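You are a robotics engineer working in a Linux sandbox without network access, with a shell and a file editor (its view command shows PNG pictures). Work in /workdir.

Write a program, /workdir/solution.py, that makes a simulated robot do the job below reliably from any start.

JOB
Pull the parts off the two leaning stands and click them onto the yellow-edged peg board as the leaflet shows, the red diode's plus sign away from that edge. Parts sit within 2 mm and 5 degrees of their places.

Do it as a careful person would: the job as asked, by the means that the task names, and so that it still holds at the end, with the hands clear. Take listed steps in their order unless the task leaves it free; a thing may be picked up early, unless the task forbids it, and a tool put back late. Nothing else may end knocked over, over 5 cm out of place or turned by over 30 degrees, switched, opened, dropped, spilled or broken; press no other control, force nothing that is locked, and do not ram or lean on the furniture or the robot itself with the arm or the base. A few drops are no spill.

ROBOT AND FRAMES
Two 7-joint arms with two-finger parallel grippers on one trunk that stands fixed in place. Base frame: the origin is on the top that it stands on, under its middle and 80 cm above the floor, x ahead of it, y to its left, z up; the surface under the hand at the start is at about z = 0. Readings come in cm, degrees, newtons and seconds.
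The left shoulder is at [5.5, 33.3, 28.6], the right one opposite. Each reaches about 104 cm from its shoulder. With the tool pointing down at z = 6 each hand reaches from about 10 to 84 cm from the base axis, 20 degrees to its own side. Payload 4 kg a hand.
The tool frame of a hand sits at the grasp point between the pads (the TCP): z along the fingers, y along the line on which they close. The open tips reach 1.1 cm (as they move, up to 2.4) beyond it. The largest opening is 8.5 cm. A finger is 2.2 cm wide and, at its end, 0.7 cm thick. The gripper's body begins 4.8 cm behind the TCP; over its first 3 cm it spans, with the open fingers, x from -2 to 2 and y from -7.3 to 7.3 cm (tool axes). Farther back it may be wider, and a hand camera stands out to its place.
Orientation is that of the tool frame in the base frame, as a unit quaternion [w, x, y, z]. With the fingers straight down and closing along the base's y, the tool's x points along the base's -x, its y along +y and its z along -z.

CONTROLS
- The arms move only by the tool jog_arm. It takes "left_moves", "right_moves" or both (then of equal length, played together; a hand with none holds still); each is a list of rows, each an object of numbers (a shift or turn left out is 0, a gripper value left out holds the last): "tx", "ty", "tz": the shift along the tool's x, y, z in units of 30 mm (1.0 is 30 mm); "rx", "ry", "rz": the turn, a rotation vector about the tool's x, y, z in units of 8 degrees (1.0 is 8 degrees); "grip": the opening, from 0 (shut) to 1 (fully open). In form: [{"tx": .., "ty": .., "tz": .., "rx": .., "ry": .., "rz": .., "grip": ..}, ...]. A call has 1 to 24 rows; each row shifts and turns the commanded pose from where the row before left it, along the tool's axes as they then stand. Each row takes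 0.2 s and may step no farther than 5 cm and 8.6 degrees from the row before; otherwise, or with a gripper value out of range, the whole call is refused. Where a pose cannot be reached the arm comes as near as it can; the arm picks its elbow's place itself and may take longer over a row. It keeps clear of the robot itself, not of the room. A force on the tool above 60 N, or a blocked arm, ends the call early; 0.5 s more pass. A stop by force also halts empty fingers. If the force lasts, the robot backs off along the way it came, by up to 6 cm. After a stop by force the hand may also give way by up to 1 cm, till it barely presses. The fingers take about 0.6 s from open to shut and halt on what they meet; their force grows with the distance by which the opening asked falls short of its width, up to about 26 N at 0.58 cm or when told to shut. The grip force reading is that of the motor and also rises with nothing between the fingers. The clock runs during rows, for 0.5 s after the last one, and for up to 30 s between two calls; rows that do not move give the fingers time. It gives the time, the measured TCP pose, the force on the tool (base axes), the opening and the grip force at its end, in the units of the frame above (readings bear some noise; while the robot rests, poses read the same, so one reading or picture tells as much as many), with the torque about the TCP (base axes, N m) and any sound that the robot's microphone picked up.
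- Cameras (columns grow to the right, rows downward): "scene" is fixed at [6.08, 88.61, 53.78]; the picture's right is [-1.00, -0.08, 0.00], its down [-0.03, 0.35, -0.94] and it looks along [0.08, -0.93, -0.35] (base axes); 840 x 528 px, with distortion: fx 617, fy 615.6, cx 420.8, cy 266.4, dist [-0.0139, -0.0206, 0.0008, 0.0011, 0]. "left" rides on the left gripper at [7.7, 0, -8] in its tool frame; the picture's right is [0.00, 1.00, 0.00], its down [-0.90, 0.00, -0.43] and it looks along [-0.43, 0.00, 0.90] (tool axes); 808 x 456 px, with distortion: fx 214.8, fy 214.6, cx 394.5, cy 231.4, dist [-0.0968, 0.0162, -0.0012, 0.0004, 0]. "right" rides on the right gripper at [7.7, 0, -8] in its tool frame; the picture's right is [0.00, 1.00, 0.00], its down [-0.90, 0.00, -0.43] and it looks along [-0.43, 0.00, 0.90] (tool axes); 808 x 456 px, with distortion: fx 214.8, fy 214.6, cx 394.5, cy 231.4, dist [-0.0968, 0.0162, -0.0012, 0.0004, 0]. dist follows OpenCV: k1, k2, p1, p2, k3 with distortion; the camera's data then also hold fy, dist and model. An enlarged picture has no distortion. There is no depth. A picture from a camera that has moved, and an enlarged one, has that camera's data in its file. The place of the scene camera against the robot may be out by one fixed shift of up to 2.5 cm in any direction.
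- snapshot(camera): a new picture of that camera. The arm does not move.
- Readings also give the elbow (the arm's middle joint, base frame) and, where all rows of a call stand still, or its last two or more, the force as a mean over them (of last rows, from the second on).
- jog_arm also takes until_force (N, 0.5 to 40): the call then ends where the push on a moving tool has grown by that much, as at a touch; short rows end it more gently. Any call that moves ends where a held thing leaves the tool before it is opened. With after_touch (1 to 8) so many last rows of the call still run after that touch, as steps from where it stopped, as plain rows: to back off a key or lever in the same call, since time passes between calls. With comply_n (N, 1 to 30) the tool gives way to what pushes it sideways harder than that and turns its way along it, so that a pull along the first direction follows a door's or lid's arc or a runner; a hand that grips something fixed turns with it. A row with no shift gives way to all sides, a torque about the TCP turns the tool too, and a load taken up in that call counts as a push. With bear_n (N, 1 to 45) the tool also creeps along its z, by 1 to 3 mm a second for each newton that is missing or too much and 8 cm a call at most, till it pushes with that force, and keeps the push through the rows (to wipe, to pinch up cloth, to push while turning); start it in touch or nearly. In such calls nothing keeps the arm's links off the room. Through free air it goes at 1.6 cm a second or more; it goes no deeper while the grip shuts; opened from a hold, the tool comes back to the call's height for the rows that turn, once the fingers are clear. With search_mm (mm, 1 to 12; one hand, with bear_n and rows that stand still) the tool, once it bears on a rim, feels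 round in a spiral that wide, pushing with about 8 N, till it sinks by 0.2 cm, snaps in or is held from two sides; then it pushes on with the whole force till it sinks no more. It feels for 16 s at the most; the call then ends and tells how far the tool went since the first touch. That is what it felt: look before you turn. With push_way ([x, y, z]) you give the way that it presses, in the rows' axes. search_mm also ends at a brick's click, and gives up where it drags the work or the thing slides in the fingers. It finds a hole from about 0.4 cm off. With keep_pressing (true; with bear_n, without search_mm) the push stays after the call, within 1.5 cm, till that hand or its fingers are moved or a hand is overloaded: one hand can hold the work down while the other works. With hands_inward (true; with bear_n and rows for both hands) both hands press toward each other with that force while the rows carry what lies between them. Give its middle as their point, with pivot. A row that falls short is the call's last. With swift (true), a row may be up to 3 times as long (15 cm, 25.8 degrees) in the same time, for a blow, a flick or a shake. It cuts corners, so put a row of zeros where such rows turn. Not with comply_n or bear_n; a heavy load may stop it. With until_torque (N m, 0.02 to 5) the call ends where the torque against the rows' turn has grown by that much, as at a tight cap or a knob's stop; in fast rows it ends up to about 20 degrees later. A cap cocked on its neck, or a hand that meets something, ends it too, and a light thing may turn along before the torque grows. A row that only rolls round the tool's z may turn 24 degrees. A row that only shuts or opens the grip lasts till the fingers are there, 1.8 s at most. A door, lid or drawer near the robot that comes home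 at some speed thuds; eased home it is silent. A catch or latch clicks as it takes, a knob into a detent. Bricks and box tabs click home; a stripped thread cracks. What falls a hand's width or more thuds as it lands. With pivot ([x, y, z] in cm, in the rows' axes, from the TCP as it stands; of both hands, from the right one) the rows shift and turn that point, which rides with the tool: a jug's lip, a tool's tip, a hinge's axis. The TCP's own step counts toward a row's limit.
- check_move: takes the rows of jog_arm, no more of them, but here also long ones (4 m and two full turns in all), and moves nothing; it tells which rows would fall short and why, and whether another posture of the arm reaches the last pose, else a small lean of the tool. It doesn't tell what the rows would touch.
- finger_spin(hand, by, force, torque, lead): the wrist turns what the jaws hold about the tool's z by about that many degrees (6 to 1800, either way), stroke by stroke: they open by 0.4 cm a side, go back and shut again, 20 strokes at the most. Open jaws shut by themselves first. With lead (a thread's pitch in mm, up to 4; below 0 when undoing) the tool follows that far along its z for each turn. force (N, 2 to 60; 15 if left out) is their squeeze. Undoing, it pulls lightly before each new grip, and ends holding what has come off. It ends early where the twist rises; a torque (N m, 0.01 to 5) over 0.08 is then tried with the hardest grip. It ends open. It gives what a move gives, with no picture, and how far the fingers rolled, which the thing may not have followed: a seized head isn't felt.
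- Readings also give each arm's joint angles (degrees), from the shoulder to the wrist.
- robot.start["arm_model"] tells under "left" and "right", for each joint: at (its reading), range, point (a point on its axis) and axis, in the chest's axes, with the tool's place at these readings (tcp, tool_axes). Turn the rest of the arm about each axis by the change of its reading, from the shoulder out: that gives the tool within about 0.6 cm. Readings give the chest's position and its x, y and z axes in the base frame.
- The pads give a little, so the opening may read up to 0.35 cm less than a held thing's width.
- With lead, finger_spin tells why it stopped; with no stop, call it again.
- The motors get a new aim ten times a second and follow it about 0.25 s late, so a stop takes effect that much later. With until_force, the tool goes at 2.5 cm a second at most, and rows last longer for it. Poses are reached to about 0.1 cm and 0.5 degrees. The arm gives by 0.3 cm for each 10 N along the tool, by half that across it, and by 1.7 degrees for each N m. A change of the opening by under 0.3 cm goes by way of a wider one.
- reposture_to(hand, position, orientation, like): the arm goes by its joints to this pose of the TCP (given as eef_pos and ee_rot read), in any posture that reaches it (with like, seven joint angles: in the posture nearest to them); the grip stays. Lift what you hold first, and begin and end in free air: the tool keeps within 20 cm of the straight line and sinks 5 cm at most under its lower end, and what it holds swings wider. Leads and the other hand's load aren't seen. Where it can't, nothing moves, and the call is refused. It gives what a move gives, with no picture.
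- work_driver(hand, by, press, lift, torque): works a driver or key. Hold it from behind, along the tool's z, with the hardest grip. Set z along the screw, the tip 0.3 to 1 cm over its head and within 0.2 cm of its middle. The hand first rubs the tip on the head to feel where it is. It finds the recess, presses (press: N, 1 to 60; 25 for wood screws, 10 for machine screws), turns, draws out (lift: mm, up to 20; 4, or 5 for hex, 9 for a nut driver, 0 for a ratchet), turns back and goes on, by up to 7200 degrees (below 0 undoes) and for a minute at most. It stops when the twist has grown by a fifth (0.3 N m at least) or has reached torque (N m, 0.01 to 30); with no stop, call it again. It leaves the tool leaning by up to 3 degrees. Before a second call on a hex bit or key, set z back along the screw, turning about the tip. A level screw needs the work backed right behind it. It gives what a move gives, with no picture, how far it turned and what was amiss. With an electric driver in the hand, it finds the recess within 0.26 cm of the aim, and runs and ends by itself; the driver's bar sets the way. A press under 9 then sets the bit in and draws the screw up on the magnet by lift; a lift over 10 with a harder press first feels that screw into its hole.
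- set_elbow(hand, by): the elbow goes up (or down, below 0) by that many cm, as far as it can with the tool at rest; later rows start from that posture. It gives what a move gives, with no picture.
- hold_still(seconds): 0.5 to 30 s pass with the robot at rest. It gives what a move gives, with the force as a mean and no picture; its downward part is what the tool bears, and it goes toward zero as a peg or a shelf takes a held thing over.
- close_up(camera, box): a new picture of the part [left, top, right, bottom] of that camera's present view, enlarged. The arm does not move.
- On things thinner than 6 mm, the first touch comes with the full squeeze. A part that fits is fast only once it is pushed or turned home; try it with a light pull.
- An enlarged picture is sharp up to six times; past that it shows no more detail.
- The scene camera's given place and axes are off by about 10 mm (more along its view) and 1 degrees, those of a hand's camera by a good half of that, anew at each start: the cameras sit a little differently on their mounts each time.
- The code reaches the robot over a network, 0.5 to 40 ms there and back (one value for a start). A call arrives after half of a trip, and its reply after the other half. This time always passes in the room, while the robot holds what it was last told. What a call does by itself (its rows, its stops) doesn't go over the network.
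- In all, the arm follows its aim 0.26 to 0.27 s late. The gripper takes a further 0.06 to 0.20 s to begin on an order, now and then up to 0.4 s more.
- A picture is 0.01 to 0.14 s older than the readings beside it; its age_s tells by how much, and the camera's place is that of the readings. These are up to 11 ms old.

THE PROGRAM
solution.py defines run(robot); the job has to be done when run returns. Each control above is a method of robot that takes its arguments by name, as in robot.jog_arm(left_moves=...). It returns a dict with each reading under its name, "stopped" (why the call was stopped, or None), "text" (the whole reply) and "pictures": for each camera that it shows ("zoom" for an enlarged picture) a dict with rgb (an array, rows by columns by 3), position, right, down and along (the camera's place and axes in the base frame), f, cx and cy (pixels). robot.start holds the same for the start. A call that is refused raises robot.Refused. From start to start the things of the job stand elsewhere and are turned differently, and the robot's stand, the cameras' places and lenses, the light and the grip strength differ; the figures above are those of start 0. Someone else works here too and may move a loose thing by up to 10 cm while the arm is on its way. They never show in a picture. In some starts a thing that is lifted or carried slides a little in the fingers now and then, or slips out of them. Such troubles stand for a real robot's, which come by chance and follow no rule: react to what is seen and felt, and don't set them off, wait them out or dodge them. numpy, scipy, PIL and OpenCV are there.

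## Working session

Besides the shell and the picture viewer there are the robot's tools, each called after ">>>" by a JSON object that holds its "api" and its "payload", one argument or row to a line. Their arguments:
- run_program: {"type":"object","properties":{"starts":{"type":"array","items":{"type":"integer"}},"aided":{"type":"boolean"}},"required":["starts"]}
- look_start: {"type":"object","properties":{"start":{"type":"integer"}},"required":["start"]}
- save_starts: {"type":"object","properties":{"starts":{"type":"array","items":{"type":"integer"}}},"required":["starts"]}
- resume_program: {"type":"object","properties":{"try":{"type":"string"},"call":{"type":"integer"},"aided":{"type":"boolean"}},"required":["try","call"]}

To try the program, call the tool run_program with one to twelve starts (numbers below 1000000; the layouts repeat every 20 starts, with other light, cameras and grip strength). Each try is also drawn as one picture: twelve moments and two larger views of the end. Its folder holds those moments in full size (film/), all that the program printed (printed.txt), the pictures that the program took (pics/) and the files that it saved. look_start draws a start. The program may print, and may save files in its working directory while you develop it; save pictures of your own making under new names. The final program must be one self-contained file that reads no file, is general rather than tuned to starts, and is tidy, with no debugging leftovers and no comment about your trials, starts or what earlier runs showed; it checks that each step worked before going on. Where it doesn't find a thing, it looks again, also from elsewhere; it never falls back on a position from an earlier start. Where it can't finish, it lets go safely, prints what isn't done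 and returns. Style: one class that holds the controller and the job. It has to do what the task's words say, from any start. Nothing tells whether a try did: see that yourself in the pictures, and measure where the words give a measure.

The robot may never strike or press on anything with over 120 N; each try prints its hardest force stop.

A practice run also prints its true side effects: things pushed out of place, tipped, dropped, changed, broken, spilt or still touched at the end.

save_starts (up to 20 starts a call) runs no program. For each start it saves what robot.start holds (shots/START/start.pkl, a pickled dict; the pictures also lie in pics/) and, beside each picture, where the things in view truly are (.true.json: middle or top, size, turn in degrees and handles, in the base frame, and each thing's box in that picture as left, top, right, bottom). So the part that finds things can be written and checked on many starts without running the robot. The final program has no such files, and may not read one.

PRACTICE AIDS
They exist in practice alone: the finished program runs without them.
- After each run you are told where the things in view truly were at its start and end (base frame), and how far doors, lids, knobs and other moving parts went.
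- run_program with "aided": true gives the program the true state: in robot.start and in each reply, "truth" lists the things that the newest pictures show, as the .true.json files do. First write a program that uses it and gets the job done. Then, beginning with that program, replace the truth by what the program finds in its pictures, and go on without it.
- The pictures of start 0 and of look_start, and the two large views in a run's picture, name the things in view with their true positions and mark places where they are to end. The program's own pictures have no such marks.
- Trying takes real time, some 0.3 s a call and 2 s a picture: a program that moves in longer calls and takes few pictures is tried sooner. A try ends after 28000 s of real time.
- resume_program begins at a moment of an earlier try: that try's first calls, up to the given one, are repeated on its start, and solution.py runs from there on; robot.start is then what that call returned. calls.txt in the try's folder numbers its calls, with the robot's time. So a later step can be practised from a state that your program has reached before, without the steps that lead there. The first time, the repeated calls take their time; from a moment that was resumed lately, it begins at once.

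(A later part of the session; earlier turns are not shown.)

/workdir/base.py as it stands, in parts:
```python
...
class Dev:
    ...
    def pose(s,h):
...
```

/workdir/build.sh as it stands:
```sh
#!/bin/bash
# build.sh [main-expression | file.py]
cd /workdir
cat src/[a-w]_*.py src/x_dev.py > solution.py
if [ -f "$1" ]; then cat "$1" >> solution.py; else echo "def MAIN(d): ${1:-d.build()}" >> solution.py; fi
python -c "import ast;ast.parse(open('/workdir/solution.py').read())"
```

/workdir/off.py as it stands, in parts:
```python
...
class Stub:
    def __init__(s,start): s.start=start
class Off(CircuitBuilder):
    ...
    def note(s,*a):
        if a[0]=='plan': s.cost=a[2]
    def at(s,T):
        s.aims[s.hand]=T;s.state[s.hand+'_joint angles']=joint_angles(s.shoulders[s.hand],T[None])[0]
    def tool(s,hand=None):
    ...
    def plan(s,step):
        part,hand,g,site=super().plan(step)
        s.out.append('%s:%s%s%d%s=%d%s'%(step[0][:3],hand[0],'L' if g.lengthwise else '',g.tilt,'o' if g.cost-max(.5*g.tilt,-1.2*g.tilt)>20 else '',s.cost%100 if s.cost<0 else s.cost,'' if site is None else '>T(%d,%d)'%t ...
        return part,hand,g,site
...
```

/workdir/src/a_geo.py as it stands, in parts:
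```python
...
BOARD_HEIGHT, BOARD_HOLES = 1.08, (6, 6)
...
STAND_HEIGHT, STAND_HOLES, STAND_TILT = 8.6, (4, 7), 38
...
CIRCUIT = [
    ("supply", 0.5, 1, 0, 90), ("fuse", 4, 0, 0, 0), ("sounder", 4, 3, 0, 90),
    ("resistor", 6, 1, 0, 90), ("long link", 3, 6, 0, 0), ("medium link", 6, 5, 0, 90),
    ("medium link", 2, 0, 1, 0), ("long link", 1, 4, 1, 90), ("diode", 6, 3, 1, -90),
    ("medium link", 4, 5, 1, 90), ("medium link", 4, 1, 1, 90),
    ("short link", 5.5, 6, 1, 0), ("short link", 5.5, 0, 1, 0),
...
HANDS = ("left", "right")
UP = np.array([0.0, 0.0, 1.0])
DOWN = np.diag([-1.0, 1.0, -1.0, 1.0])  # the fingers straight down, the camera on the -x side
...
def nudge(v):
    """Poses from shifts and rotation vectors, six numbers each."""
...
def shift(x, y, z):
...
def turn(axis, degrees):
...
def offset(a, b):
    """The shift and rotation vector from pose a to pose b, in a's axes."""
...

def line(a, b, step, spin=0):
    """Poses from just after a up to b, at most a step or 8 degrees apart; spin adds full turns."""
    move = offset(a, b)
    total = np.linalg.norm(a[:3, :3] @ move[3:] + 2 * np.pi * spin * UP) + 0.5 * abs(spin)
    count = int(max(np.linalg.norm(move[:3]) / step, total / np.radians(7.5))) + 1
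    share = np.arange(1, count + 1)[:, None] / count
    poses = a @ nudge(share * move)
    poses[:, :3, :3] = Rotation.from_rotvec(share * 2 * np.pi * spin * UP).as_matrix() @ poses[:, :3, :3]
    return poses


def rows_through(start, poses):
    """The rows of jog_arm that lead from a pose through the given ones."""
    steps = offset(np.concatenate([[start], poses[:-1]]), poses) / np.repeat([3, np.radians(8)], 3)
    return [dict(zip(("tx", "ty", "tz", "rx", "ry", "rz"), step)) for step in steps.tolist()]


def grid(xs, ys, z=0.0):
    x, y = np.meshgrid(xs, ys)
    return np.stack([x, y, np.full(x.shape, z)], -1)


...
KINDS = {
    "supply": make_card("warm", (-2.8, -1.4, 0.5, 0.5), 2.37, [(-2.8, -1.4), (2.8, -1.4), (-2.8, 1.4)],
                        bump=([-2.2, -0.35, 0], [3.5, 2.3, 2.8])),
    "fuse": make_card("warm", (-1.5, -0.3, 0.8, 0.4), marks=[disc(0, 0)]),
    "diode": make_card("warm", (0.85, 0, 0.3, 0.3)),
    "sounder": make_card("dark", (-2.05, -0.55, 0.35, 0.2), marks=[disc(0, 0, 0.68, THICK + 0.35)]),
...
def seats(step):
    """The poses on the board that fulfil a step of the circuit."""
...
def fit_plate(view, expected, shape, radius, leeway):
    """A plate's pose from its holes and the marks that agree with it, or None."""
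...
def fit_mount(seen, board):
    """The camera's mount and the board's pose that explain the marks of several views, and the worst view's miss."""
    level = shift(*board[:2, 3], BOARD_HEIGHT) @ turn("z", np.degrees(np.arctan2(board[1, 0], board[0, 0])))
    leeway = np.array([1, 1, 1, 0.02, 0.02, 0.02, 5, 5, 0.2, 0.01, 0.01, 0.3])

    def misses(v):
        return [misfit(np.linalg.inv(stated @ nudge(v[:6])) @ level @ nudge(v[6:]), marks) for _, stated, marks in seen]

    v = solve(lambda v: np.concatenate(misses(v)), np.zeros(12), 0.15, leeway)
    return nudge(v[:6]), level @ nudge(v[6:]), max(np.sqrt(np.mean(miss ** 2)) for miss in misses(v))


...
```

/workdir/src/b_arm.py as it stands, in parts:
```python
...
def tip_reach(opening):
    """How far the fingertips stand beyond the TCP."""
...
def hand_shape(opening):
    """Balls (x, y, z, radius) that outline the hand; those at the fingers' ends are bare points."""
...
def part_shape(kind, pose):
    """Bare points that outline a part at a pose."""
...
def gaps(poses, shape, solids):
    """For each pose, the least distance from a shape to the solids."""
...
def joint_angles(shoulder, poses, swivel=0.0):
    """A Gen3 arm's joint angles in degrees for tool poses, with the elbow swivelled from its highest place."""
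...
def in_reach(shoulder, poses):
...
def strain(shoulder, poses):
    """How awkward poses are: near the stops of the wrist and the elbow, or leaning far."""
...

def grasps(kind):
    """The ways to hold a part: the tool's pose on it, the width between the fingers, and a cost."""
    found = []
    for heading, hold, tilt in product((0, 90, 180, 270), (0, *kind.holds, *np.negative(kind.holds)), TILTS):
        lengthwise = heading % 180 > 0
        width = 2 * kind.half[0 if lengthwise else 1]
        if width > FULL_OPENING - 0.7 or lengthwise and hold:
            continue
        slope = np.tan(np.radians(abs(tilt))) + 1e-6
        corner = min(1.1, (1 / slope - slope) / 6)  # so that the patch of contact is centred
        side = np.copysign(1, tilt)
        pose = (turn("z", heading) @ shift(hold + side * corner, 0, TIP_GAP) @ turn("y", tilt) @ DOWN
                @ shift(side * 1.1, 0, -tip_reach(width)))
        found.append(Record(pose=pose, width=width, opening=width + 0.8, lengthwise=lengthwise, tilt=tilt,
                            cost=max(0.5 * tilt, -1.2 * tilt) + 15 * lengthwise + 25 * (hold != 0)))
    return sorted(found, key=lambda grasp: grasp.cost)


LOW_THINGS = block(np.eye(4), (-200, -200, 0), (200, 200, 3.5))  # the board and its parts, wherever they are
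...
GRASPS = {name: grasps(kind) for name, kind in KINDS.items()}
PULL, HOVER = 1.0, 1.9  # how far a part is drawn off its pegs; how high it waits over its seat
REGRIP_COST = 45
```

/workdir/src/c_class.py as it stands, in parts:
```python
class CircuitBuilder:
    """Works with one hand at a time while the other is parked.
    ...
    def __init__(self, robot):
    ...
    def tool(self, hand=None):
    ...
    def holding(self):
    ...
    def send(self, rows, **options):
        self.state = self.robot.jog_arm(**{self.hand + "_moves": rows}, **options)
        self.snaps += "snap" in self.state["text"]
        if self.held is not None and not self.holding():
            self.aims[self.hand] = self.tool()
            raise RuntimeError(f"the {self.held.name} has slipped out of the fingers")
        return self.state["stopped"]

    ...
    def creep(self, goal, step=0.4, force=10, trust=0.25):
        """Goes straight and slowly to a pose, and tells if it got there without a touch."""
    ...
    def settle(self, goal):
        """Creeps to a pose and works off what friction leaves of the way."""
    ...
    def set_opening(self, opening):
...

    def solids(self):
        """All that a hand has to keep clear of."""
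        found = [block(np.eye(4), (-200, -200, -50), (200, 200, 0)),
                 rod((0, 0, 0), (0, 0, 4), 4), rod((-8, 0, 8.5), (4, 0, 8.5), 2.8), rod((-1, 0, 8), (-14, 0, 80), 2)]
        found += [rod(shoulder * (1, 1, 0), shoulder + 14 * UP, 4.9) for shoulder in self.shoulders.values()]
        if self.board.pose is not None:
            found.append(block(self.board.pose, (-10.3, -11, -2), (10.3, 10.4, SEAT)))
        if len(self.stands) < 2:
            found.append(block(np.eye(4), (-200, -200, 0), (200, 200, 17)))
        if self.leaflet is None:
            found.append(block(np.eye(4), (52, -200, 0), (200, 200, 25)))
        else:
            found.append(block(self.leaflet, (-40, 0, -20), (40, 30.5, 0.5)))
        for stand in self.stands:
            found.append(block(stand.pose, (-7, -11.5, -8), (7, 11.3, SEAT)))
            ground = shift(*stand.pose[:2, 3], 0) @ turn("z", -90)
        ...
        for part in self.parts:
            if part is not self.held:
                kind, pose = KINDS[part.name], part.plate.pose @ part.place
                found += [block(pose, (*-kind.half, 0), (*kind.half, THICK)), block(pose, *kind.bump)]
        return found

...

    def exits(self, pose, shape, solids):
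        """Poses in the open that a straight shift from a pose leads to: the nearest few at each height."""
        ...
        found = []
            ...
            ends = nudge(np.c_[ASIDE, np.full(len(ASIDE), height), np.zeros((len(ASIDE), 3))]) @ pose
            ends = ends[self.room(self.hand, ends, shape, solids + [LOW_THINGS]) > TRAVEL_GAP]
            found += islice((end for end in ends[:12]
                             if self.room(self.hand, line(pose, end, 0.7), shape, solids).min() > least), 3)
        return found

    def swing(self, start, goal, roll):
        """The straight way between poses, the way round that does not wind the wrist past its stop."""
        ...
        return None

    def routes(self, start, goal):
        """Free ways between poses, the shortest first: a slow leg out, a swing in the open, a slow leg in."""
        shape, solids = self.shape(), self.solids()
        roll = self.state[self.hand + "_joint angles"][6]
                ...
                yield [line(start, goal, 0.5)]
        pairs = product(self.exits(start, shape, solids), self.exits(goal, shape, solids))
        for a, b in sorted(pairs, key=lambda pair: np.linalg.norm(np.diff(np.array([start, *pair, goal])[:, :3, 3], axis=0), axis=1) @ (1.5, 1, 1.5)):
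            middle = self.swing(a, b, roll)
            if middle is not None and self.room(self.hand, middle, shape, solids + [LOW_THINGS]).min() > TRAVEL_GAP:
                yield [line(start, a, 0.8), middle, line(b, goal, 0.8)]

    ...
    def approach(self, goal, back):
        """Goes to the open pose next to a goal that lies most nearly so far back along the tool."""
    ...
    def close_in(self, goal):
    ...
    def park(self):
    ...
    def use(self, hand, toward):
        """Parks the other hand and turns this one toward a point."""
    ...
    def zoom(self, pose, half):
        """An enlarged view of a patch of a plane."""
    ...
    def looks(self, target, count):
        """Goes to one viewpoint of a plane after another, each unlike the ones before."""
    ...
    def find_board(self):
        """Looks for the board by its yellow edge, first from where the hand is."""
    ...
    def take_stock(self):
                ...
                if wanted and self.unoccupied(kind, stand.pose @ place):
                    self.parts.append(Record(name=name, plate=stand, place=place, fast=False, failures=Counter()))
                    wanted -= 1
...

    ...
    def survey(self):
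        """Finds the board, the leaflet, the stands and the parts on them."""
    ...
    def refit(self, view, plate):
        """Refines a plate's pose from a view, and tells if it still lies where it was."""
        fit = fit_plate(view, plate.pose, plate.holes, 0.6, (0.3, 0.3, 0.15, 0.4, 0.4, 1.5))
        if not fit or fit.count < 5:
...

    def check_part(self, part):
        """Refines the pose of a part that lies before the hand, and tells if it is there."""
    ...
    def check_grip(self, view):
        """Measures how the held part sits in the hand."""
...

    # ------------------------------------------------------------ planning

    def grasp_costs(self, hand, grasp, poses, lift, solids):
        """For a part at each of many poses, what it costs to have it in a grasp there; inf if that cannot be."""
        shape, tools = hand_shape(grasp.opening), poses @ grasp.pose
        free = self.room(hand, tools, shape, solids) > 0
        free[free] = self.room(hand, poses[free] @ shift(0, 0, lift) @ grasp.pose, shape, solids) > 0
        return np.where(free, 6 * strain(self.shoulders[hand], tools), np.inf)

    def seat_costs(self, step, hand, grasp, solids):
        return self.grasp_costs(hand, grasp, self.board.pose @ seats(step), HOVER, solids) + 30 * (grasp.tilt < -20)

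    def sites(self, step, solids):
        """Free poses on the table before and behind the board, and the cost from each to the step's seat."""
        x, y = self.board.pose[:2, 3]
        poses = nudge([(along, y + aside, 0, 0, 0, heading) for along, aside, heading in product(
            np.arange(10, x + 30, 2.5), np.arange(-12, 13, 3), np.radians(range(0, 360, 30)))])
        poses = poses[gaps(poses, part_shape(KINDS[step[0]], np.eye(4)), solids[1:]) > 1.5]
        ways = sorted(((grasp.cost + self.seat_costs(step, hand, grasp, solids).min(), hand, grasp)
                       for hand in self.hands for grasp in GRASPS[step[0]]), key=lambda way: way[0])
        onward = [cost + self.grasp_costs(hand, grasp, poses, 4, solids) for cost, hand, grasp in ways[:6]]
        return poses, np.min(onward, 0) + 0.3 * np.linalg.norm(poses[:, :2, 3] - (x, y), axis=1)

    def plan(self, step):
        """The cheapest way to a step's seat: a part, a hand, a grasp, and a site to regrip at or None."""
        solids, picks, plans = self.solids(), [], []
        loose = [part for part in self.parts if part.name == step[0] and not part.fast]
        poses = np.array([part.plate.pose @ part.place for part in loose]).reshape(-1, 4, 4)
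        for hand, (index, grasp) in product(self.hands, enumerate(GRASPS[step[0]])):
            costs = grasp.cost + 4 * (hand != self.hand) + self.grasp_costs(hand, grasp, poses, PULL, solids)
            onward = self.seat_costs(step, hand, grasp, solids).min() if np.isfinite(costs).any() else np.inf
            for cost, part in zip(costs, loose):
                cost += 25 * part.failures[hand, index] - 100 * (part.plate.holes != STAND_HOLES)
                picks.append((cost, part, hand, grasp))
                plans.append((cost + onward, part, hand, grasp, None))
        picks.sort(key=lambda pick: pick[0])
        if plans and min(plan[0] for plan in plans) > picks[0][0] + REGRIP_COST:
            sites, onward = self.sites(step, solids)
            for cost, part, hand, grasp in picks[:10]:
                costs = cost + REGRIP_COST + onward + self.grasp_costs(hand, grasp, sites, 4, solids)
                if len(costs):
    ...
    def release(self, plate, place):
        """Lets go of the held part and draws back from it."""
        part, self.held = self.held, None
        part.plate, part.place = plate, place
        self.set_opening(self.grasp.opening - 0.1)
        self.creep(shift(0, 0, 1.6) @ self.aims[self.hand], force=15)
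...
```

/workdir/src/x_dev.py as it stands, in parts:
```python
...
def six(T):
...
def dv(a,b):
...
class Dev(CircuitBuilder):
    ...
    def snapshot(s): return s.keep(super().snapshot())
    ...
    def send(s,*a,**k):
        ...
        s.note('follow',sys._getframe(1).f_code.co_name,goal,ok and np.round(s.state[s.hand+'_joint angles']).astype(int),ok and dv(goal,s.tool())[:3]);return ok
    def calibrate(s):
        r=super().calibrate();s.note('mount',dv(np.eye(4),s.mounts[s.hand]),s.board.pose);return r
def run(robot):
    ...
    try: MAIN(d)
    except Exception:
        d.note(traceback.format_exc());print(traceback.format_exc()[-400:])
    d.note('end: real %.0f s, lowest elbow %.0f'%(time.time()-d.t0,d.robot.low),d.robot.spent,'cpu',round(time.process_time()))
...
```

```bash
cd /workdir && cat > t8.py <<'EOF'
from off import *
for n in range(20):
    o=Off(n);b=o.board.pose
    print(n,'board',six(b)[[0,1,3]],'stands',[(six(s.pose)[[0,1]]-b[:2,3]).round(1) for s in o.stands],'leaflet',six(o.leaflet)[[0,3]])
o=Off(2)
for st in CIRCUIT[:8]:
    p=[p for p in o.parts if p.name==st[0] and not p.fast][0];p.fast=True;p.plate=o.board;p.place=seats(st)[0]
step=CIRCUIT[8];so=o.solids();d=[p for p in o.parts if p.name=='diode'][0]
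seat=o.board.pose@seats(step)[0];src=d.plate.pose@d.place
print(six(seat),six(src))
for g in GRASPS['diode']:
    sh=hand_shape(g.opening)
    gs=[gaps((seat@g.pose)[None],sh,[s])[0] for s in so]
    if min(gs)>-.5: print(g.tilt,g.lengthwise,g.cost,dv(DOWN,g.pose),'seat gap %.2f'%min(gs),np.argmin(gs),[in_reach(o.shoulders[h],(seat@g.pose)[None])[0] for h in HANDS],'src gap %.2f'%gaps((src@g.pose)[None],sh,so)[0],[in_reach(o.shoulders[h],(src@g.pose)[None])[0] for h in HANDS])
EOF
python t8.py
```

```text
0 board [ 33.95   6.69 -91.  ] stands [array([ -6.5, -20. ]), array([-10.3,  20. ])] leaflet [ 50.65 -90.  ]
1 board [ 36.65  36.51 -89.  ] stands [array([-14., -22.]), array([-12. ,  20.4])] leaflet [ 52.65 -90.  ]
2 board [ 29.55   6.5  -90.  ] stands [array([ -1.1, -20.2]), array([ 7.5, 21. ])] leaflet [ 51.16 -92.  ]
3 board [ 31.45  32.26 -96.  ] stands [array([  2. , -22.5]), array([ 1.9, 21.7])] leaflet [ 47.45 -90.  ]
4 board [22.85 25.57 95.  ] stands [array([ -3.4, -20.6]), array([ 0.5, 21.3])] leaflet [ 43.35 -90.  ]
5 board [ 37.05   6.24 -84.  ] stands [array([-14.5, -21.7]), array([-8.9, 21. ])] leaflet [ 53.45 -90.  ]
6 board [ 30.75   5.92 -87.  ] stands [array([  2.1, -20.6]), array([ 5. , 20.7])] leaflet [ 46.75 -90.  ]
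7 board [27.85  7.05 -8.  ] stands [array([  0.3, -21.7]), array([ 5.4, 22.1])] leaflet [ 47.82 -97.  ]
8 board [38.95  6.19 92.  ] stands [array([ -6. , -19.7]), array([-5.5, 20.2])] leaflet [ 55.65 -90.  ]
9 board [ 33.05   6.02 -87.  ] stands [array([ -5.1, -20.6]), array([-10.1,  20.2])] leaflet [ 49.05 -90.  ]
10 board [ 30.55   6.79 -91.  ] stands [array([  2.4, -20.9]), array([ 3.3, 19.6])] leaflet [ 46.55 -90.  ]
11 board [ 29.35  29.09 -91.  ] stands [array([ -4.2, -20. ]), array([ 0.7, 23.9])] leaflet [ 45.35 -90.  ]
12 board [ 36.15   9.39 -92.  ] stands [array([ -8.1, -24.8]), array([-13.4,  19.8])] leaflet [ 51.52 -83.  ]
13 board [ 31.55   8.04 -84.  ] stands [array([  6., -21.]), array([ 3.5, 20.8])] leaflet [ 47.55 -90.  ]
14 board [ 31.25  30.8  -90.  ] stands [array([ -1.2, -19.8]), array([-3.7, 21.2])] leaflet [ 47.25 -90.  ]
15 board [ 22.85  31.3  -90.  ] stands [array([  7.8, -21.3]), array([ 2.8, 19.6])] leaflet [ 42.95 -90.  ]
16 board [ 35.05   7.39 -92.  ] stands [array([  2.7, -21.2]), array([-7.1, 21.4])] leaflet [ 51.05 -90.  ]
17 board [ 30.85   4.99 -92.  ] stands [array([  5.7, -20.6]), array([-4. , 21.3])] leaflet [ 46.85 -90.  ]
18 board [ 32.45   5.38 -93.  ] stands [array([ -0.9, -20.2]), array([-2.3, 21.5])] leaflet [ 48.45 -90.  ]
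19 board [ 32.85   6.3  -90.  ] stands [array([-10.9, -19.7]), array([-0.3, 19.8])] leaflet [ 51.55 -89.  ]
[  29.55   -1.9     1.84 -180.      0.      0.  ] [ 42.89  22.34  13.     4.   -38.     0.  ]
0 True 15.0 [  0.     0.    -1.62   0.     0.   -90.  ] seat gap -0.00 21 [np.True_, np.True_] src gap 0.41 [np.False_, np.True_]
36 False 18.0 [-0.64  0.   -2.79  0.   36.    0.  ] seat gap -0.15 8 [np.True_, np.True_] src gap 0.22 [np.True_, np.True_]
12 True 21.0 [  0.    -0.03  -1.82   9.42   9.42 -89.64] seat gap -0.36 8 [np.True_, np.True_] src gap 0.40 [np.False_, np.True_]
12 True 21.0 [-0.    0.03 -1.82 -9.42  9.42 89.64] seat gap -0.00 21 [np.True_, np.True_] src gap 0.40 [np.True_, np.True_]
46 False 23.0 [-0.97  0.   -2.65  0.   46.    0.  ] seat gap -0.17 8 [np.True_, np.True_] src gap 0.21 [np.True_, np.True_]
24 True 27.0 [ -0.     0.12  -1.95 -18.82  18.82  88.56] seat gap -0.00 21 [np.True_, np.True_] src gap 0.40 [np.True_, np.True_]
-12 True 29.4 [ -0.     0.03  -1.82  -9.42  -9.42 -89.64] seat gap -0.00 21 [np.True_, np.True_] src gap 0.40 [np.True_, np.True_]
12 False 31.0 [-2.18  0.   -2.78  0.   12.    0.  ] seat gap -0.18 8 [np.True_, np.True_] src gap 0.22 [np.True_, np.True_]
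36 True 33.0 [  0.    -0.07  -1.99 -28.19  28.19  86.76] seat gap -0.00 21 [np.True_, np.True_] src gap 0.40 [np.True_, np.True_]
24 False 37.0 [-2.28  0.   -2.84  0.   24.    0.  ] seat gap -0.18 8 [np.True_, np.True_] src gap 0.22 [np.True_, np.True_]
46 True 38.0 [  0.    -0.26  -1.97 -35.95  35.95  84.69] seat gap -0.00 21 [np.True_, np.True_] src gap 0.39 [np.True_, np.True_]
-12 False 39.4 [  -2.18   -0.     -2.78  -18.82   -0.   -179.01] seat gap -0.18 8 [np.True_, np.True_] src gap 0.22 [np.True_, np.True_]
36 False 43.0 [-2.64  0.   -2.79  0.   36.    0.  ] seat gap -0.17 8 [np.True_, np.True_] src gap 0.22 [np.True_, np.True_]
-36 False 43.199999999999996 [  -0.64   -0.     -2.79  -55.62   -0.   -171.19] seat gap -0.15 8 [np.True_, np.True_] src gap 0.22 [np.True_, np.True_]
-24 True 43.8 [ -0.     0.12  -1.95 -18.82 -18.82 -88.56] seat gap -0.00 21 [np.True_, np.True_] src gap 0.40 [np.True_, np.True_]
46 False 48.0 [-2.97  0.   -2.65  0.   46.    0.  ] seat gap -0.20 8 [np.True_, np.True_] src gap 0.21 [np.True_, np.True_]
-42 False 50.4 [  -0.84   -0.     -2.72  -64.51   -0.   -168.04] seat gap -0.17 8 [np.True_, np.True_] src gap 0.21 [np.True_, np.True_]
-24 False 53.8 [  -2.28   -0.     -2.84  -37.42   -0.   -176.07] seat gap -0.18 8 [np.True_, np.True_] src gap 0.22 [np.True_, np.True_]
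-36 True 58.199999999999996 [  0.    -0.07  -1.99 -28.19 -28.19 -86.76] seat gap -0.00 21 [np.True_, np.True_] src gap 0.40 [np.True_, np.True_]
-42 True 65.4 [  0.    -0.18  -1.99 -32.85 -32.85 -85.58] seat gap -0.00 21 [np.True_, np.True_] src gap 0.40 [np.True_, np.True_]
-36 False 68.19999999999999 [  -2.64   -0.     -2.79  -55.62   -0.   -171.19] seat gap -0.17 8 [np.True_, np.True_] src gap 0.22 [np.True_, np.True_]
-42 False 75.4 [  -2.84   -0.     -2.72  -64.51   -0.   -168.04] seat gap -0.18 8 [np.True_, np.True_] src gap 0.21 [np.True_, np.True_]
```

```bash
cd /workdir && python - <<'EOF'
s=open('src/c_class.py').read()
head=s[:s.index("    # ------------------------------------------------------------ planning")]
tail='''    # ------------------------------------------------------------ planning

    def grasp_costs(self, hand, grasp, poses, lift, solids):
        """For a part at each of many poses, what it costs to have it in a grasp there; inf if that cannot be."""
        shape, tools = hand_shape(grasp.opening), poses @ grasp.pose
        room = self.room(hand, tools, shape, solids)
        free = room > -SQUEEZE
        room[free] = np.minimum(room[free], self.room(hand, poses[free] @ shift(0, 0, lift) @ grasp.pose, shape, solids))
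        costs = 6 * strain(self.shoulders[hand], tools) + 400 * np.clip(-room, 0, 1)
        return np.where(room > -SQUEEZE, costs, np.inf)

    def seat_costs(self, step, hand, grasp, solids):
        return self.grasp_costs(hand, grasp, self.board.pose @ seats(step), HOVER, solids) + 30 * (grasp.tilt < -20)

    def sites(self, step, solids):
        """Free poses on the table before and behind the board, and the cost from each to the step's seat."""
        x, y = self.board.pose[:2, 3]
        poses = nudge([(along, y + aside, 0, 0, 0, heading) for along, aside, heading in product(
            np.arange(10, x + 30, 2.5), np.arange(-12, 13, 3), np.radians(range(0, 360, 30)))])
        poses = poses[gaps(poses, part_shape(KINDS[step[0]], np.eye(4)), solids[1:]) > 1.5]
        ways = sorted(((grasp.cost + self.seat_costs(step, hand, grasp, solids).min(), hand, grasp)
                       for hand in self.hands for grasp in GRASPS[step[0]]), key=lambda way: way[0])
        onward = [cost + self.grasp_costs(hand, grasp, poses, 4, solids) for cost, hand, grasp in ways[:6]]
        return poses, np.min(onward, 0) + 0.3 * np.linalg.norm(poses[:, :2, 3] - (x, y), axis=1)

    def picks(self, name, solids):
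        """The ways to have a part of a kind in hand, each with its cost, the cheapest first."""
        if self.held is not None:
            return [(0, self.held, self.hand, self.grasp)]
        loose = [part for part in self.parts if part.name == name and not part.fast]
        loose = [part for part in loose if part.plate.holes != STAND_HOLES] or loose
        poses = np.array([part.plate.pose @ part.place for part in loose]).reshape(-1, 4, 4)
        found = [(cost + grasp.cost + 4 * (hand != self.hand), part, hand, grasp)
                 for hand, grasp in product(self.hands, GRASPS[name])
                 for cost, part in zip(self.grasp_costs(hand, grasp, poses, PULL, solids), loose) if cost < np.inf]
        return sorted(found, key=lambda pick: pick[0])

    def passable(self, part, hand, grasp, end):
        """Whether a hand with a part gets out into the open from where it picks it and from where it leaves it."""
        shape = np.r_[hand_shape(grasp.width), part_shape(KINDS[part.name], np.linalg.inv(grasp.pose))]
        poses = [end @ shift(0, 0, HOVER)] + [part.plate.pose @ part.place @ shift(0, 0, PULL)] * (self.held is None)
        return all(self.exits(hand, pose @ grasp.pose, shape, self.solids(part)) for pose in poses)

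    def plan(self, step):
        """The cheapest way to a step's seat: a part, a hand, a grasp, and a site to regrip at or None."""
        solids, plans = self.solids(self.held), []
        picks = self.picks(step[0], solids)
        for cost, part, hand, grasp in picks:
            costs = cost + 30 * part.failures[hand, grasp.key] + self.seat_costs(step, hand, grasp, solids)
            plans.append((costs.min(), part, hand, grasp, self.board.pose @ seats(step)[costs.argmin()], False))
        for regrip in (False, True):
            if regrip and picks:
                sites, onward = self.sites(step, solids)
                for cost, part, hand, grasp in picks[:10] if len(sites) else []:
                    costs = cost + REGRIP_COST + onward + self.grasp_costs(hand, grasp, sites, 4, solids)
                    costs += 30 * part.failures[hand, grasp.key] * (self.held is None)
                    plans += [(costs[i], part, hand, grasp, sites[i], True) for i in costs.argsort()[:3]]
            for cost, part, hand, grasp, end, aside in sorted(plans, key=lambda plan: plan[0]):
                if cost < (np.inf if regrip else picks[0][0] + REGRIP_COST) and self.passable(part, hand, grasp, end):
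                    self.note("plan", step, round(cost), hand, grasp.key, part.plate.pose @ part.place, end if aside else "")
                    return part, hand, grasp, end if aside else None
        raise RuntimeError(f"no {step[0]} can be brought to its seat")

    # ------------------------------------------------------------ handling

    def pick(self, part, hand, grasp):
        def over(height):
            return part.plate.pose @ part.place @ shift(0, 0, height) @ grasp.pose

        self.use(hand, over(0)[:, 3])
        self.set_opening(grasp.opening)
        self.approach(over(PULL), 4.5)
        if not self.check_part(part):
            part.lost = True
            raise RuntimeError(f"the {part.name} is not where it was")
        self.close_in(over(PULL))
        self.settle(over(PULL))
        self.creep(over(0), 0.2, 6)
        self.note("at", dv(over(0), self.tool()))
        self.grasp = grasp
        self.set_opening(0)
        self.note("closed", self.state[hand + "_opening"], round(grasp.width, 2), self.state[hand + "_force"])
        if not self.holding():
            self.set_opening(grasp.opening)
            self.creep(over(PULL))
            raise RuntimeError(f"the fingers missed the {part.name}")
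        self.held, self.grip = part, np.linalg.inv(grasp.pose)
        if not self.creep(over(PULL), 0.25, 20):
            raise RuntimeError(f"the {part.name} does not come off")

    def release(self, plate, place):
        """Lets go of the held part and draws back from it."""
        part, self.held = self.held, None
        part.plate, part.place = plate, place
        self.set_opening(self.grasp.opening - 0.1)
        self.creep(shift(0, 0, 1.6) @ self.aims[self.hand], force=15)

    def put_down(self, site):
        def over(height):
            return site @ shift(0, 0, height) @ np.linalg.inv(self.grip)

        self.approach(over(PULL), 3)
        self.check_grip(self.zoom(self.tool() @ self.grip, (5, 4)))
        self.close_in(over(PULL))
        self.creep(over(-0.3), 0.15, 4)
        self.note("down", dv(site, self.tool() @ self.grip))
        self.release(self.table, site)

    def insert(self, seat):
        """Pushes the held part down at a pose, feeling round it if need be, and tells if it went in."""
        snaps = self.snaps
        for x, y in PROBES:
            def over(height):
                return seat @ shift(x, y, height) @ np.linalg.inv(self.grip)

            self.settle(over(0.62))
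            self.note("settled", dv(seat, self.tool() @ self.grip))
            self.creep(over(-0.45), 0.12, 9)
            self.note("pressed", dv(seat, self.tool() @ self.grip), self.state[self.hand + "_force"], self.snaps - snaps)
            if self.snaps > snaps or offset(seat, self.tool() @ self.grip)[2] < 0.17:
                return True
            self.creep(over(0.62), force=20)
        return False

    def tap(self, part):
        """Presses a part that lies in its seat home with the shut fingers."""
        def over(height):
            return part.plate.pose @ part.place @ shift(0, 0, height) @ self.grasp.pose

        top = KINDS[part.name].bump[1][2] + tip_reach(0) - tip_reach(self.grasp.width)
        self.close_in(over(top + 0.5))
        self.set_opening(0)
        self.creep(over(0), 0.2, 7)
        self.note("tapped", dv(over(0), self.tool()), self.state[self.hand + "_force"])
        self.creep(over(top + 0.5), force=15)

    def press_on(self, step):
        """Clicks the held part onto its seat."""
        def hover():
            return self.board.pose @ seat @ shift(0, 0, HOVER) @ np.linalg.inv(self.grip)

        part, snaps = self.held, self.snaps
        seat = seats(step)[self.seat_costs(step, self.hand, self.grasp, self.solids(part)).argmin()]
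        self.approach(hover(), 4.5)
        if not self.refit(self.zoom(self.board.pose, (12, 12)), self.board):
            raise RuntimeError("the board is not where it was")
        self.close_in(hover())
        view = self.zoom(self.board.pose @ seat @ shift(0, 0, 1), (8, 8))
        before = self.board.pose
        self.note("refit", self.refit(view, self.board), dv(before, self.board.pose))
        self.check_grip(view)
        if not self.insert(self.board.pose @ seat):
            self.creep(hover(), force=20)
            raise RuntimeError(f"the {part.name} does not go into its seat")
        self.release(self.board, seat)
        if self.snaps == snaps:
            self.tap(part)
        self.approach(self.aims[self.hand], 4)
        self.check_part(part)
        if self.snaps == snaps:
            raise RuntimeError(f"the {part.name} does not click on")
        part.fast, part.place = True, seat

    # ------------------------------------------------------------ the job

    def recover(self):
        """Draws back into the open and looks where things are now."""
        self.approach(self.aims[self.hand], 4)
        if not self.find_board():
            raise RuntimeError("the board is not to be seen")
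        for part in self.parts:
            if part.lost:
                self.search(part)

    def do_step(self, step):
        upset = False
        for _ in range(8):
            part = None
            try:
                if upset:
                    self.recover()
                upset = False
                part, hand, grasp, site = self.plan(step)
                if self.held is None:
                    self.pick(part, hand, grasp)
                if site is None:
                    return self.press_on(step)
                self.put_down(site)
            except (RuntimeError, self.robot.Refused) as trouble:
                self.note("TROUBLE", trouble)
                upset = True
                if part is not None:
                    part.failures[hand, grasp.key] += 1
        raise RuntimeError(f"the {step[0]} could not be put on")

    def build(self):
        self.survey()
        for step in CIRCUIT:
            self.do_step(step)
        self.park()
'''
s=head+tail
s=s.replace("def solids(self):\n        \"\"\"All that a hand has to keep clear of.\"\"\"","def solids(self, but):\n        \"\"\"All that a hand has to keep clear of, but for one part.\"\"\"")
s=s.replace("            if part is not self.held:\n                kind, pose","            if part is not but:\n                kind, pose")
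s=s.replace("self.solids()","self.solids(self.held)")
s=s.replace("def exits(self, pose, shape, solids):","def exits(self, hand, pose, shape, solids):")
s=s.replace("ends = ends[self.room(self.hand, ends, shape","ends = ends[self.room(hand, ends, shape").replace("if self.room(self.hand, line(pose, end, 0.7)","if self.room(hand, line(pose, end, 0.7)")
s=s.replace("self.exits(start,","self.exits(self.hand, start,").replace("self.exits(goal,","self.exits(self.hand, goal,")
s=s.replace("fast=False, failures","fast=False, lost=False, failures")
s=s.replace('''            self.aims[self.hand] = self.tool()
            raise RuntimeError(f"the {self.held.name} has slipped out of the fingers")''','''            part, self.held = self.held, None
            part.lost, self.aims[self.hand] = True, self.tool()
            raise RuntimeError(f"the {part.name} has slipped out of the fingers")''')
s=s.replace('''        fit = fit_plate(view, plate.pose, plate.holes, 0.6, (0.3, 0.3, 0.15, 0.4, 0.4, 1.5))''','''        expected = level(plate.pose) if plate is self.board else plate.pose
        fit = fit_plate(view, expected, plate.holes, 0.6, (0.3, 0.3, 0.15, 0.4, 0.4, 1.5))''')
open('src/c_class.py','w').write(s)
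s=open('src/b_arm.py').read()
s=s.replace("lengthwise=lengthwise, tilt=tilt,\n","lengthwise=lengthwise, tilt=tilt,\n                            key=(heading, hold, tilt),\n")
s+='''SQUEEZE = 0.3
PROBES = [(0, 0), (0.2, 0), (-0.2, 0), (0, 0.18), (0, -0.18), (0.25, 0.2), (-0.25, -0.2), (0.25, -0.2), (-0.25, 0.2)]
'''
open('src/b_arm.py','w').write(s)
s=open('src/a_geo.py').read()
s=s.replace('''    level = shift(*board[:2, 3], BOARD_HEIGHT) @ turn("z", np.degrees(np.arctan2(board[1, 0], board[0, 0])))
''','''    flat = level(board)
''').replace("@ level @ nudge(v[6:])","@ flat @ nudge(v[6:])").replace("level @ nudge(v[6:]), max","flat @ nudge(v[6:]), max")
s=s.replace('''def grid(xs, ys''','''def level(board):
    """The board's pose as it would be flat on the table."""
    return shift(*board[:2, 3], BOARD_HEIGHT) @ turn("z", np.degrees(np.arctan2(board[1, 0], board[0, 0])))


def grid(xs, ys''')
open('src/a_geo.py','w').write(s)
s=open('off.py').read()
s=s.replace("fast=False,","fast=False,lost=False,").replace("    def __init__(s,start): s.start=start","    Refused=KeyError\n    def __init__(s,start): s.start=start")
s=s.replace("        if a[0]=='plan': s.cost=a[2]","        if a[0]=='plan': s.cost=a[2]\n        if a[0]=='TROUBLE': s.out.append('TROUBLE %s'%a[1])\n    def find_board(s): return True")
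s=s.replace("s.cost%100 if s.cost<0 else s.cost","s.cost")
open('off.py','w').write(s)
EOF
(python off.py 1 0 4 > f0.txt 2>&1 &  python off.py 2 14 9 > f1.txt 2>&1 ; wait); cat f0.txt f1.txt
```

```text
1 sup:lL0=30 fus:lL24=47 sou:l0=10 (nf) res:lL-12=37 lon:r24=20 med:r0=9 (nf) HUB! med:r12=10 lon:l36=58 (nf) (nf) (nf) TROUBLE the left hand finds no way to [40.  42.2  6.5] lon:l36=42 (nf) (nf) (nf) TROUBLE the left hand finds no way to [40.  42.2  6.5] lon:l36=72 (nf) (nf) (nf) TROUBLE the left hand finds no way to [40.  42.2  6.5] lon:l36=102 (nf) HUB! dio:lL12=35 med:l0=5 med:r0=13 (nf) HUB! sho:r12=9 sho:l36=45 (nf) HUB! high 32 240s
0 sup:r-42=134>T(17,0) sup:lL-12=35 fus:r0=5 sou:r24=22 res:r24=83>T(17,9) res:rL0=16 lon:r0=5 med:rL-12=32 med:l0=7 lon:l12=14 dio:rL-12=39 med:l0=5 med:l0=2 sho:l0=5 sho:r24=26 high 22 132s
4 sup:lL24=126>T(37,31) sup:rL0=30 fus:lL46=130>T(10,19) (nf) HUB! fus:r0=17 sou:lL36=62 res:lL24=53 lon:r0=14 med:r-12=20 med:r0=2 lon:r12=8 dio:rL36=38 med:r0=3 med:l36=36 sho:r46=78 sho:l46=52 high 32 101s
2 sup:r12=10 fus:r0=2 sou:r0=4 res:r12=14 lon:l0=5 med:lL-12=33 med:l0=4 lon:l0=3 dio:rL0=30 med:r0=4 med:l0=7 sho:l0=5 sho:r0=6 high 24 118s
14 sup:lL24=63 (nf) HUB! fus:lL24=50 (nf) sou:l0=14 res:l24=96>T(17,18) res:rL0=19 lon:r12=7 med:rL-12=34 med:r0=4 lon:r24=20 dio:l24=103>T(17,18) dio:rL0=20 med:r0=4 med:r0=2 sho:r0=2 sho:l36=42 high 32 141s
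9 sup:r-42=122>T(17,0) sup:rL0=23 fus:r0=1 (nf) sou:r24=21 res:r24=83>T(15,15) res:rL0=16 lon:l0=5 med:lL0=21 med:l0=3 lon:l0=2 dio:rL-12=39 med:r0=4 med:l0=6 sho:l0=5 sho:r24=25 high 23 154s
```

```bash
cd /workdir && cat > t8.py <<'EOF'
from off import *
o=Off(1)
for st in CIRCUIT[:7]:
    p=[p for p in o.parts if p.name==st[0] and not p.fast];p=p[1] if st[0]=='long link' else p[-1];p.fast=True;p.plate=o.board;p.place=seats(st)[0]
step=CIRCUIT[7]
part,hand,g,site=o.plan(step);print(o.out,g.key)
o.pick(part,hand,g)
a=o.aims[hand];print(six(a),joint_angles(o.shoulders[hand],a[None]))
sh,so=o.shape(),o.solids(o.held)
hub=o.hub(a[:,3]);print('hub',six(hub),joint_angles(o.shoulders[hand],hub[None]))
for e in o.exits(hand,a,sh,so):
    m=o.swing(e,hub,o.state[hand+'_joint angles'][6])
    print(six(e)[:3],None if m is None else o.room(hand,m,sh,so+[LOW_THINGS])[:12])
    if m is None: print([np.unwrap(joint_angles(o.shoulders[hand],line(e,hub,3,s))[:,6],period=360)[::4].round() for s in (0,1,-1)])
EOF
python t8.py | cut -c1-250
```

```text
['lon:l36=58'] (180, 0, 36)
[  15.76   19.26    8.69    7.    -74.   -180.  ] [[138.78  65.02   0.   137.04  40.5   56.36 165.3 ]]
hub [ 24.52   6.9   32.   -54.66   0.   180.  ] [[ 54.66   2.1   -0.   101.97   0.    75.93   0.  ]]
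[15.76 19.26 10.69] [1.72 -inf -inf -inf -inf -inf -inf -inf -inf -inf -inf -inf]
[15.76 16.26 10.69] None
[array([174., 216., 303., 360.]), array([175., 190., 197., 197., 192., 184., 173., 156., 129.,  86.,  42.,  12.]), array([ 166.,  137.,   36.,  -77., -171., -187., -190., -185., -174., -160., -142., -121.,  -94.,  -61.,  -25.])]
[12.76 19.26 10.69] [1.98 1.79 -inf -inf -inf -inf -inf -inf -inf -inf -inf -inf]
[15.76 19.26 12.69] [-inf -inf -inf -inf -inf -inf -inf -inf -inf -inf -inf -inf]
[15.76 16.26 12.69] None
[array([176., 220., 304., 360.]), array([177., 192., 198., 198., 192., 184., 172., 156., 128.,  86.,  42.,  12.]), array([ 169.,  143.,   50.,  -97., -176., -190., -191., -185., -174., -160., -142., -121.,  -94.,  -61.,  -25.])]
[12.76 19.26 12.69] [2.26 -inf -inf -inf -inf -inf -inf -inf -inf -inf -inf -inf]
[15.76 19.26 15.69] None
[array([178., 224., 306., 360.]), array([177., 192., 198., 198., 193., 185., 173., 156., 129.,  87.,  43.,  12.]), array([ 171.,  155.,   43., -156., -183., -191., -191., -185., -174., -159., -141., -120.,  -93.,  -60.,  -25.])]
[15.76 16.26 15.69] None
[array([-179., -135.,  -55.,   -0.]), array([180., 194., 199., 198., 192., 183., 171., 155., 127.,  86.,  42.,  12.]), array([173., 154.,  98., 217., 177., 167., 167., 174., 185., 200., 218., 240., 266., 299., 335.])]
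[12.76 19.26 15.69] None
[array([-179., -138.,  -57.,   -0.]), array([180., 191., 197., 197., 192., 184., 172., 155., 128.,  86.,  42.,  12.]), array([ 175.,  167.,  133., -154., -181., -190., -191., -185., -175., -160., -142., -121.,  -94.,  -61.,  -25.])]
[15.76 19.26 18.69] None
[array([-177., -131.,  -53.,   -0.]), array([-179., -166., -160., -161., -167., -176., -188., -205., -232., -274., -317., -348.]), array([175., 167., 163., 189., 172., 166., 168., 175., 186., 201., 219., 240., 267., 300., 335.])]
[15.76 16.26 18.69] None
[array([-175., -130.,  -54.,   -0.]), array([-177., -164., -159., -161., -168., -177., -189., -206., -234., -275., -318., -348.]), array([177., 165., 144., 192., 170., 164., 166., 173., 185., 200., 218., 240., 267., 299., 335.])]
[12.76 19.26 18.69] None
[array([-175., -133.,  -56.,   -0.]), array([-177., -167., -162., -163., -168., -177., -189., -206., -233., -275., -318., -348.]), array([179., 174., 174., 190., 173., 167., 167., 174., 185., 200., 218., 239., 266., 299., 335.])]
[15.76 19.26 22.69] None
[array([-171., -126.,  -52.,   -0.]), array([-175., -163., -158., -160., -167., -176., -189., -206., -233., -274., -317., -348.]), array([-179., -181., -175., -185., -195., -198., -195., -187., -174., -159., -141., -119.,  -93.,  -60.,  -25.])]
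[15.76 16.26 22.69] None
[array([-169., -125.,  -52.,   -0.]), array([-172., -161., -158., -160., -168., -178., -191., -208., -235., -275., -318., -348.]), array([-177., -181., -178., -186., -197., -200., -197., -188., -176., -160., -141., -120.,  -93.,  -60.,  -25.])]
[12.76 19.26 22.69] None
[array([-170., -128.,  -54.,   -0.]), array([-174., -164., -160., -162., -168., -178., -190., -207., -234., -275., -318., -348.]), array([-177., -177., -174., -182., -194., -197., -195., -187., -175., -160., -142., -120.,  -94.,  -61.,  -25.])]
[15.76 19.26 27.69] None
[array([-164., -120.,  -50.,   -0.]), array([-168., -159., -156., -159., -167., -177., -190., -208., -235., -275., -317., -348.]), array([-171., -169., -172., -196., -202., -202., -197., -188., -175., -159., -140., -119.,  -92.,  -60.,  -25.])]
[15.76 16.26 27.69] None
[array([-161., -118.,  -51.,   -0.]), array([-166., -157., -155., -159., -168., -179., -192., -209., -236., -276., -318., -348.]), array([-169., -167., -166., -201., -205., -204., -199., -190., -176., -160., -141., -119.,  -93.,  -60.,  -25.])]
[12.76 19.26 27.69] None
[array([-164., -123.,  -53.,   -0.]), array([-168., -161., -158., -161., -168., -178., -191., -208., -236., -276., -318., -348.]), array([-170., -168., -168., -192., -201., -202., -197., -189., -176., -160., -142., -120.,  -93.,  -61.,  -25.])]
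[15.76 19.26 33.69] None
[array([-155., -113.,  -48.,   -0.]), array([-161., -154., -153., -157., -166., -178., -192., -210., -236., -276., -317., -348.]), array([-162., -158., -171., -206., -210., -207., -200., -190., -176., -159., -140., -118.,  -92.,  -60.,  -25.])]
[15.76 16.26 33.69] None
[array([-153., -112.,  -49.,   -0.]), array([-158., -152., -152., -158., -168., -180., -194., -211., -238., -277., -318., -348.]), array([-159., -153., -159., -212., -213., -209., -202., -191., -177., -160., -141., -119.,  -92.,  -60.,  -25.])]
[12.76 19.26 33.69] None
[array([-157., -117.,  -51.,   -0.]), array([-162., -156., -156., -160., -168., -180., -193., -210., -237., -277., -318., -348.]), array([-163., -158., -163., -200., -209., -207., -201., -191., -177., -160., -141., -119.,  -93.,  -60.,  -25.])]
```

```bash
cd /workdir && python - <<'EOF'
s=open('src/c_class.py').read()
a=s.index("    def swing(self");b=s.index("    def routes(self")
s=s[:a]+s[b:]
s=s.replace('''            middle = self.swing(a, b, roll)
            if middle is not None and self.room(''','''            middle = swing(self.shoulders[self.hand], a, b, roll)
            if self.room(''')
open('src/c_class.py','w').write(s)
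s=open('src/b_arm.py').read()
s=s.replace('''def grasps(kind):''','''def swing(shoulder, start, goal, roll):
    """Poses on the straight way to a goal; the wrist's last joint, now at roll, turns evenly within its stops."""
    share = np.linspace(0, 1, 400)[:, None]
    lean = Rotation.align_vectors([goal[:3, 2]], [start[:3, 2]])[0].as_rotvec()
    poses = nudge(share * np.r_[0, 0, 0, lean]) @ start
    poses[:, :3, 3] = start[:3, 3] + share * (goal - start)[:3, 3]
    rolls = np.unwrap([roll, *joint_angles(shoulder, poses)[:, 6]], period=360)[1:, None]
    last = joint_angles(shoulder, goal[None])[0, 6] + np.array([-360, 0, 360])
    last = min(last[np.abs(last) < 184], key=lambda angle: abs(angle - rolls[0]))
    twist = np.radians(rolls[0] + share * (last - rolls[0]) - rolls) * np.sign(shoulder[1]) ** 2
    poses = poses @ nudge(twist * np.r_[0, 0, 0, SIGN * UP])
    steps = np.linalg.norm(offset(poses[:-1], poses[1:]).reshape(-1, 2, 3), axis=2)
    rows = np.cumsum((steps / (3, np.radians(7.4))).max(1))
    return poses[1 + np.searchsorted(rows, np.linspace(0, rows[-1], int(rows[-1]) + 2)[1:]).clip(max=len(rows) - 1)]


def grasps(kind):''')
s+="SIGN=1\n"
open('src/b_arm.py','w').write(s)
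s=open('src/a_geo.py').read()
a=s.index("def line(a, b");b=s.index("def rows_through")
s=s[:a]+'''def line(a, b, step):
    """Poses from just after a up to b, at most a step or 7.5 degrees apart."""
    move = offset(a, b)
    count = int(max(np.linalg.norm(move[:3]) / step, np.linalg.norm(move[3:]) / np.radians(7.5))) + 1
    return a @ nudge(np.arange(1, count + 1)[:, None] / count * move)


'''+s[b:]
open('src/a_geo.py','w').write(s)
EOF
python - <<'EOF'
import sys;sys.path.insert(0,'/workdir')
from dev import *
for y in (33,-33):
    sh=np.array([5.5,y,28.6]);P=shift(35,5,5)@DOWN
    print(joint_angles(sh,np.array([P,P@turn('z',10)]))[:,6])
EOF
```

```text
[136.49 146.49]
[127.82 117.82]
```

```bash
cd /workdir && python - <<'EOF'
s=open('src/b_arm.py').read()
s=s.replace("* np.sign(shoulder[1]) ** 2","* np.sign(shoulder[1])").replace("SIGN * UP","UP").replace("SIGN=1\n","")
open('src/b_arm.py','w').write(s)
EOF
python - <<'EOF'
import sys;sys.path.insert(0,'/workdir')
from dev import *
rng=np.random.default_rng(0);w=0;e=0
for k in range(300):
    sh=np.array([5.5,rng.choice([33,-33]),28.6])
    a,b=[shift(*rng.uniform((20,-10,5),(45,30,25)))@turn('z',rng.uniform(0,360))@turn('y',rng.uniform(0,50))@turn('z',rng.uniform(0,360))@DOWN for _ in range(2)]
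    m=swing(sh,a,b,joint_angles(sh,a[None])[0,6])
    st=offset(np.r_[[a],m[:-1]],m)
    r=np.degrees(np.linalg.norm(st[:,3:],axis=1)).max()
    if r>8.5 and in_reach(sh,m).all(): print('big',r,joint_angles(sh,m)[:,5].min())
    w=max(w,r);e=max(e,np.abs(offset(m[-1],b)).max())
print(w,e)
EOF
(python off.py 1 3 > f0.txt 2>&1 &  python off.py 5 8 > f1.txt 2>&1 ; wait); cat f0.txt f1.txt
```

```text
big 8.58381550114765 5.54413087828667
big 21.954070793861238 1.0355988665770708
big 10.97164467910811 1.8523723437979285
big 9.145739788750149 3.778939190744778
big 8.747602398446073 9.603932389537455
21.954070793861238 1.4210854715202004e-14
1 sup:lL0=30 fus:lL24=47 sou:l0=10 res:lL-12=37 lon:r24=20 med:r0=9 med:r12=10 lon:l36=58 (nf) HUB! dio:lL12=35 med:l0=5 med:r0=13 sho:r12=9 sho:l36=45 high 32 85s
3 sup:l12=27 fus:l36=43 sou:l0=11 (nf) res:l-12=21 lon:l0=7 med:r24=19 med:r12=8 lon:l24=32 dio:lL-12=37 med:l0=4 med:r0=7 sho:r0=3 sho:l36=43 high 21 64s
5 sup:r46=36 fus:r0=1 sou:r12=15 res:r46=40 lon:l0=5 med:l0=1 med:l0=2 lon:l0=2 dio:r0=5 med:l0=5 med:l0=2 sho:l0=1 sho:r-12=20 high 26 70s
8 sup:rL24=35 fus:r0=4 sou:r0=2 res:rL-12=34 lon:r0=5 med:r24=16 med:l0=5 lon:l0=1 dio:rL24=34 med:r0=6 med:l0=5 sho:l0=3 sho:r0=10 high 21 62s
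```

```bash
cd /workdir && python - <<'EOF'
s=open('src/b_arm.py').read()
s=s.replace('''    rows = np.cumsum((steps / (3, np.radians(7.4))).max(1))
    return poses[1 + np.searchsorted(rows, np.linspace(0, rows[-1], int(rows[-1]) + 2)[1:]).clip(max=len(rows) - 1)]
''','''    rows = np.cumsum((steps / (3, np.radians(6.6))).max(1))
    poses = poses[1 + np.searchsorted(rows, np.linspace(0, rows[-1], int(rows[-1]) + 2)[1:]).clip(max=len(rows) - 1)]
    return np.concatenate([line(a, b, 4) for a, b in zip([start, *poses], poses)])
''')
open('src/b_arm.py','w').write(s)
s=open('src/x_dev.py').read()
s=s.replace("    def calibrate(s):","""    def search(s,part):
        s.note('SEARCH',part.name);s.robot.snapshot(camera='scene');s.snapshot();p=s.tool()
        for _ in s.looks(shift(*p[:2,3],0),2): s.snapshot()
        raise KeyboardInterrupt
    def calibrate(s):""")
s=s.replace("    except Exception:\n        d.note(traceback","    except BaseException:\n        d.note(traceback")
open('src/x_dev.py','w').write(s)
EOF
cat > e2.py <<'EOF'
def insert2(s,seat):
    k=sum(p.fast for p in s.parts)
    if k%2==0: return CircuitBuilder.insert(s,seat)
    a=k*1.1
    over=lambda h: seat@shift(.28*np.cos(a),.28*np.sin(a),h)@np.linalg.inv(s.grip)
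    snaps=s.snaps
    s.settle(over(.62));s.note('settled*',dv(seat,s.tool()@s.grip))
    s.creep(over(-.45),.12,5);s.note('pressed*',dv(seat,s.tool()@s.grip),s.snaps-snaps)
    if s.snaps==snaps:
        s.send([{}]*2,bear_n=10,search_mm=5,push_way=(-s.tool()[2,:3]).tolist())
        s.aims[s.hand]=s.tool()
        s.note('searched',dv(seat,s.tool()@s.grip),s.state[s.hand+'_force'],s.snaps-snaps)
        if s.snaps==snaps and offset(seat,s.tool()@s.grip)[2]>.17:
            s.creep(over(.62),force=20);return CircuitBuilder.insert(s,seat)
    return True
Dev.insert=insert2
def MAIN(d): d.build()
EOF
./build.sh e2.py
```

```text
(no output)
```

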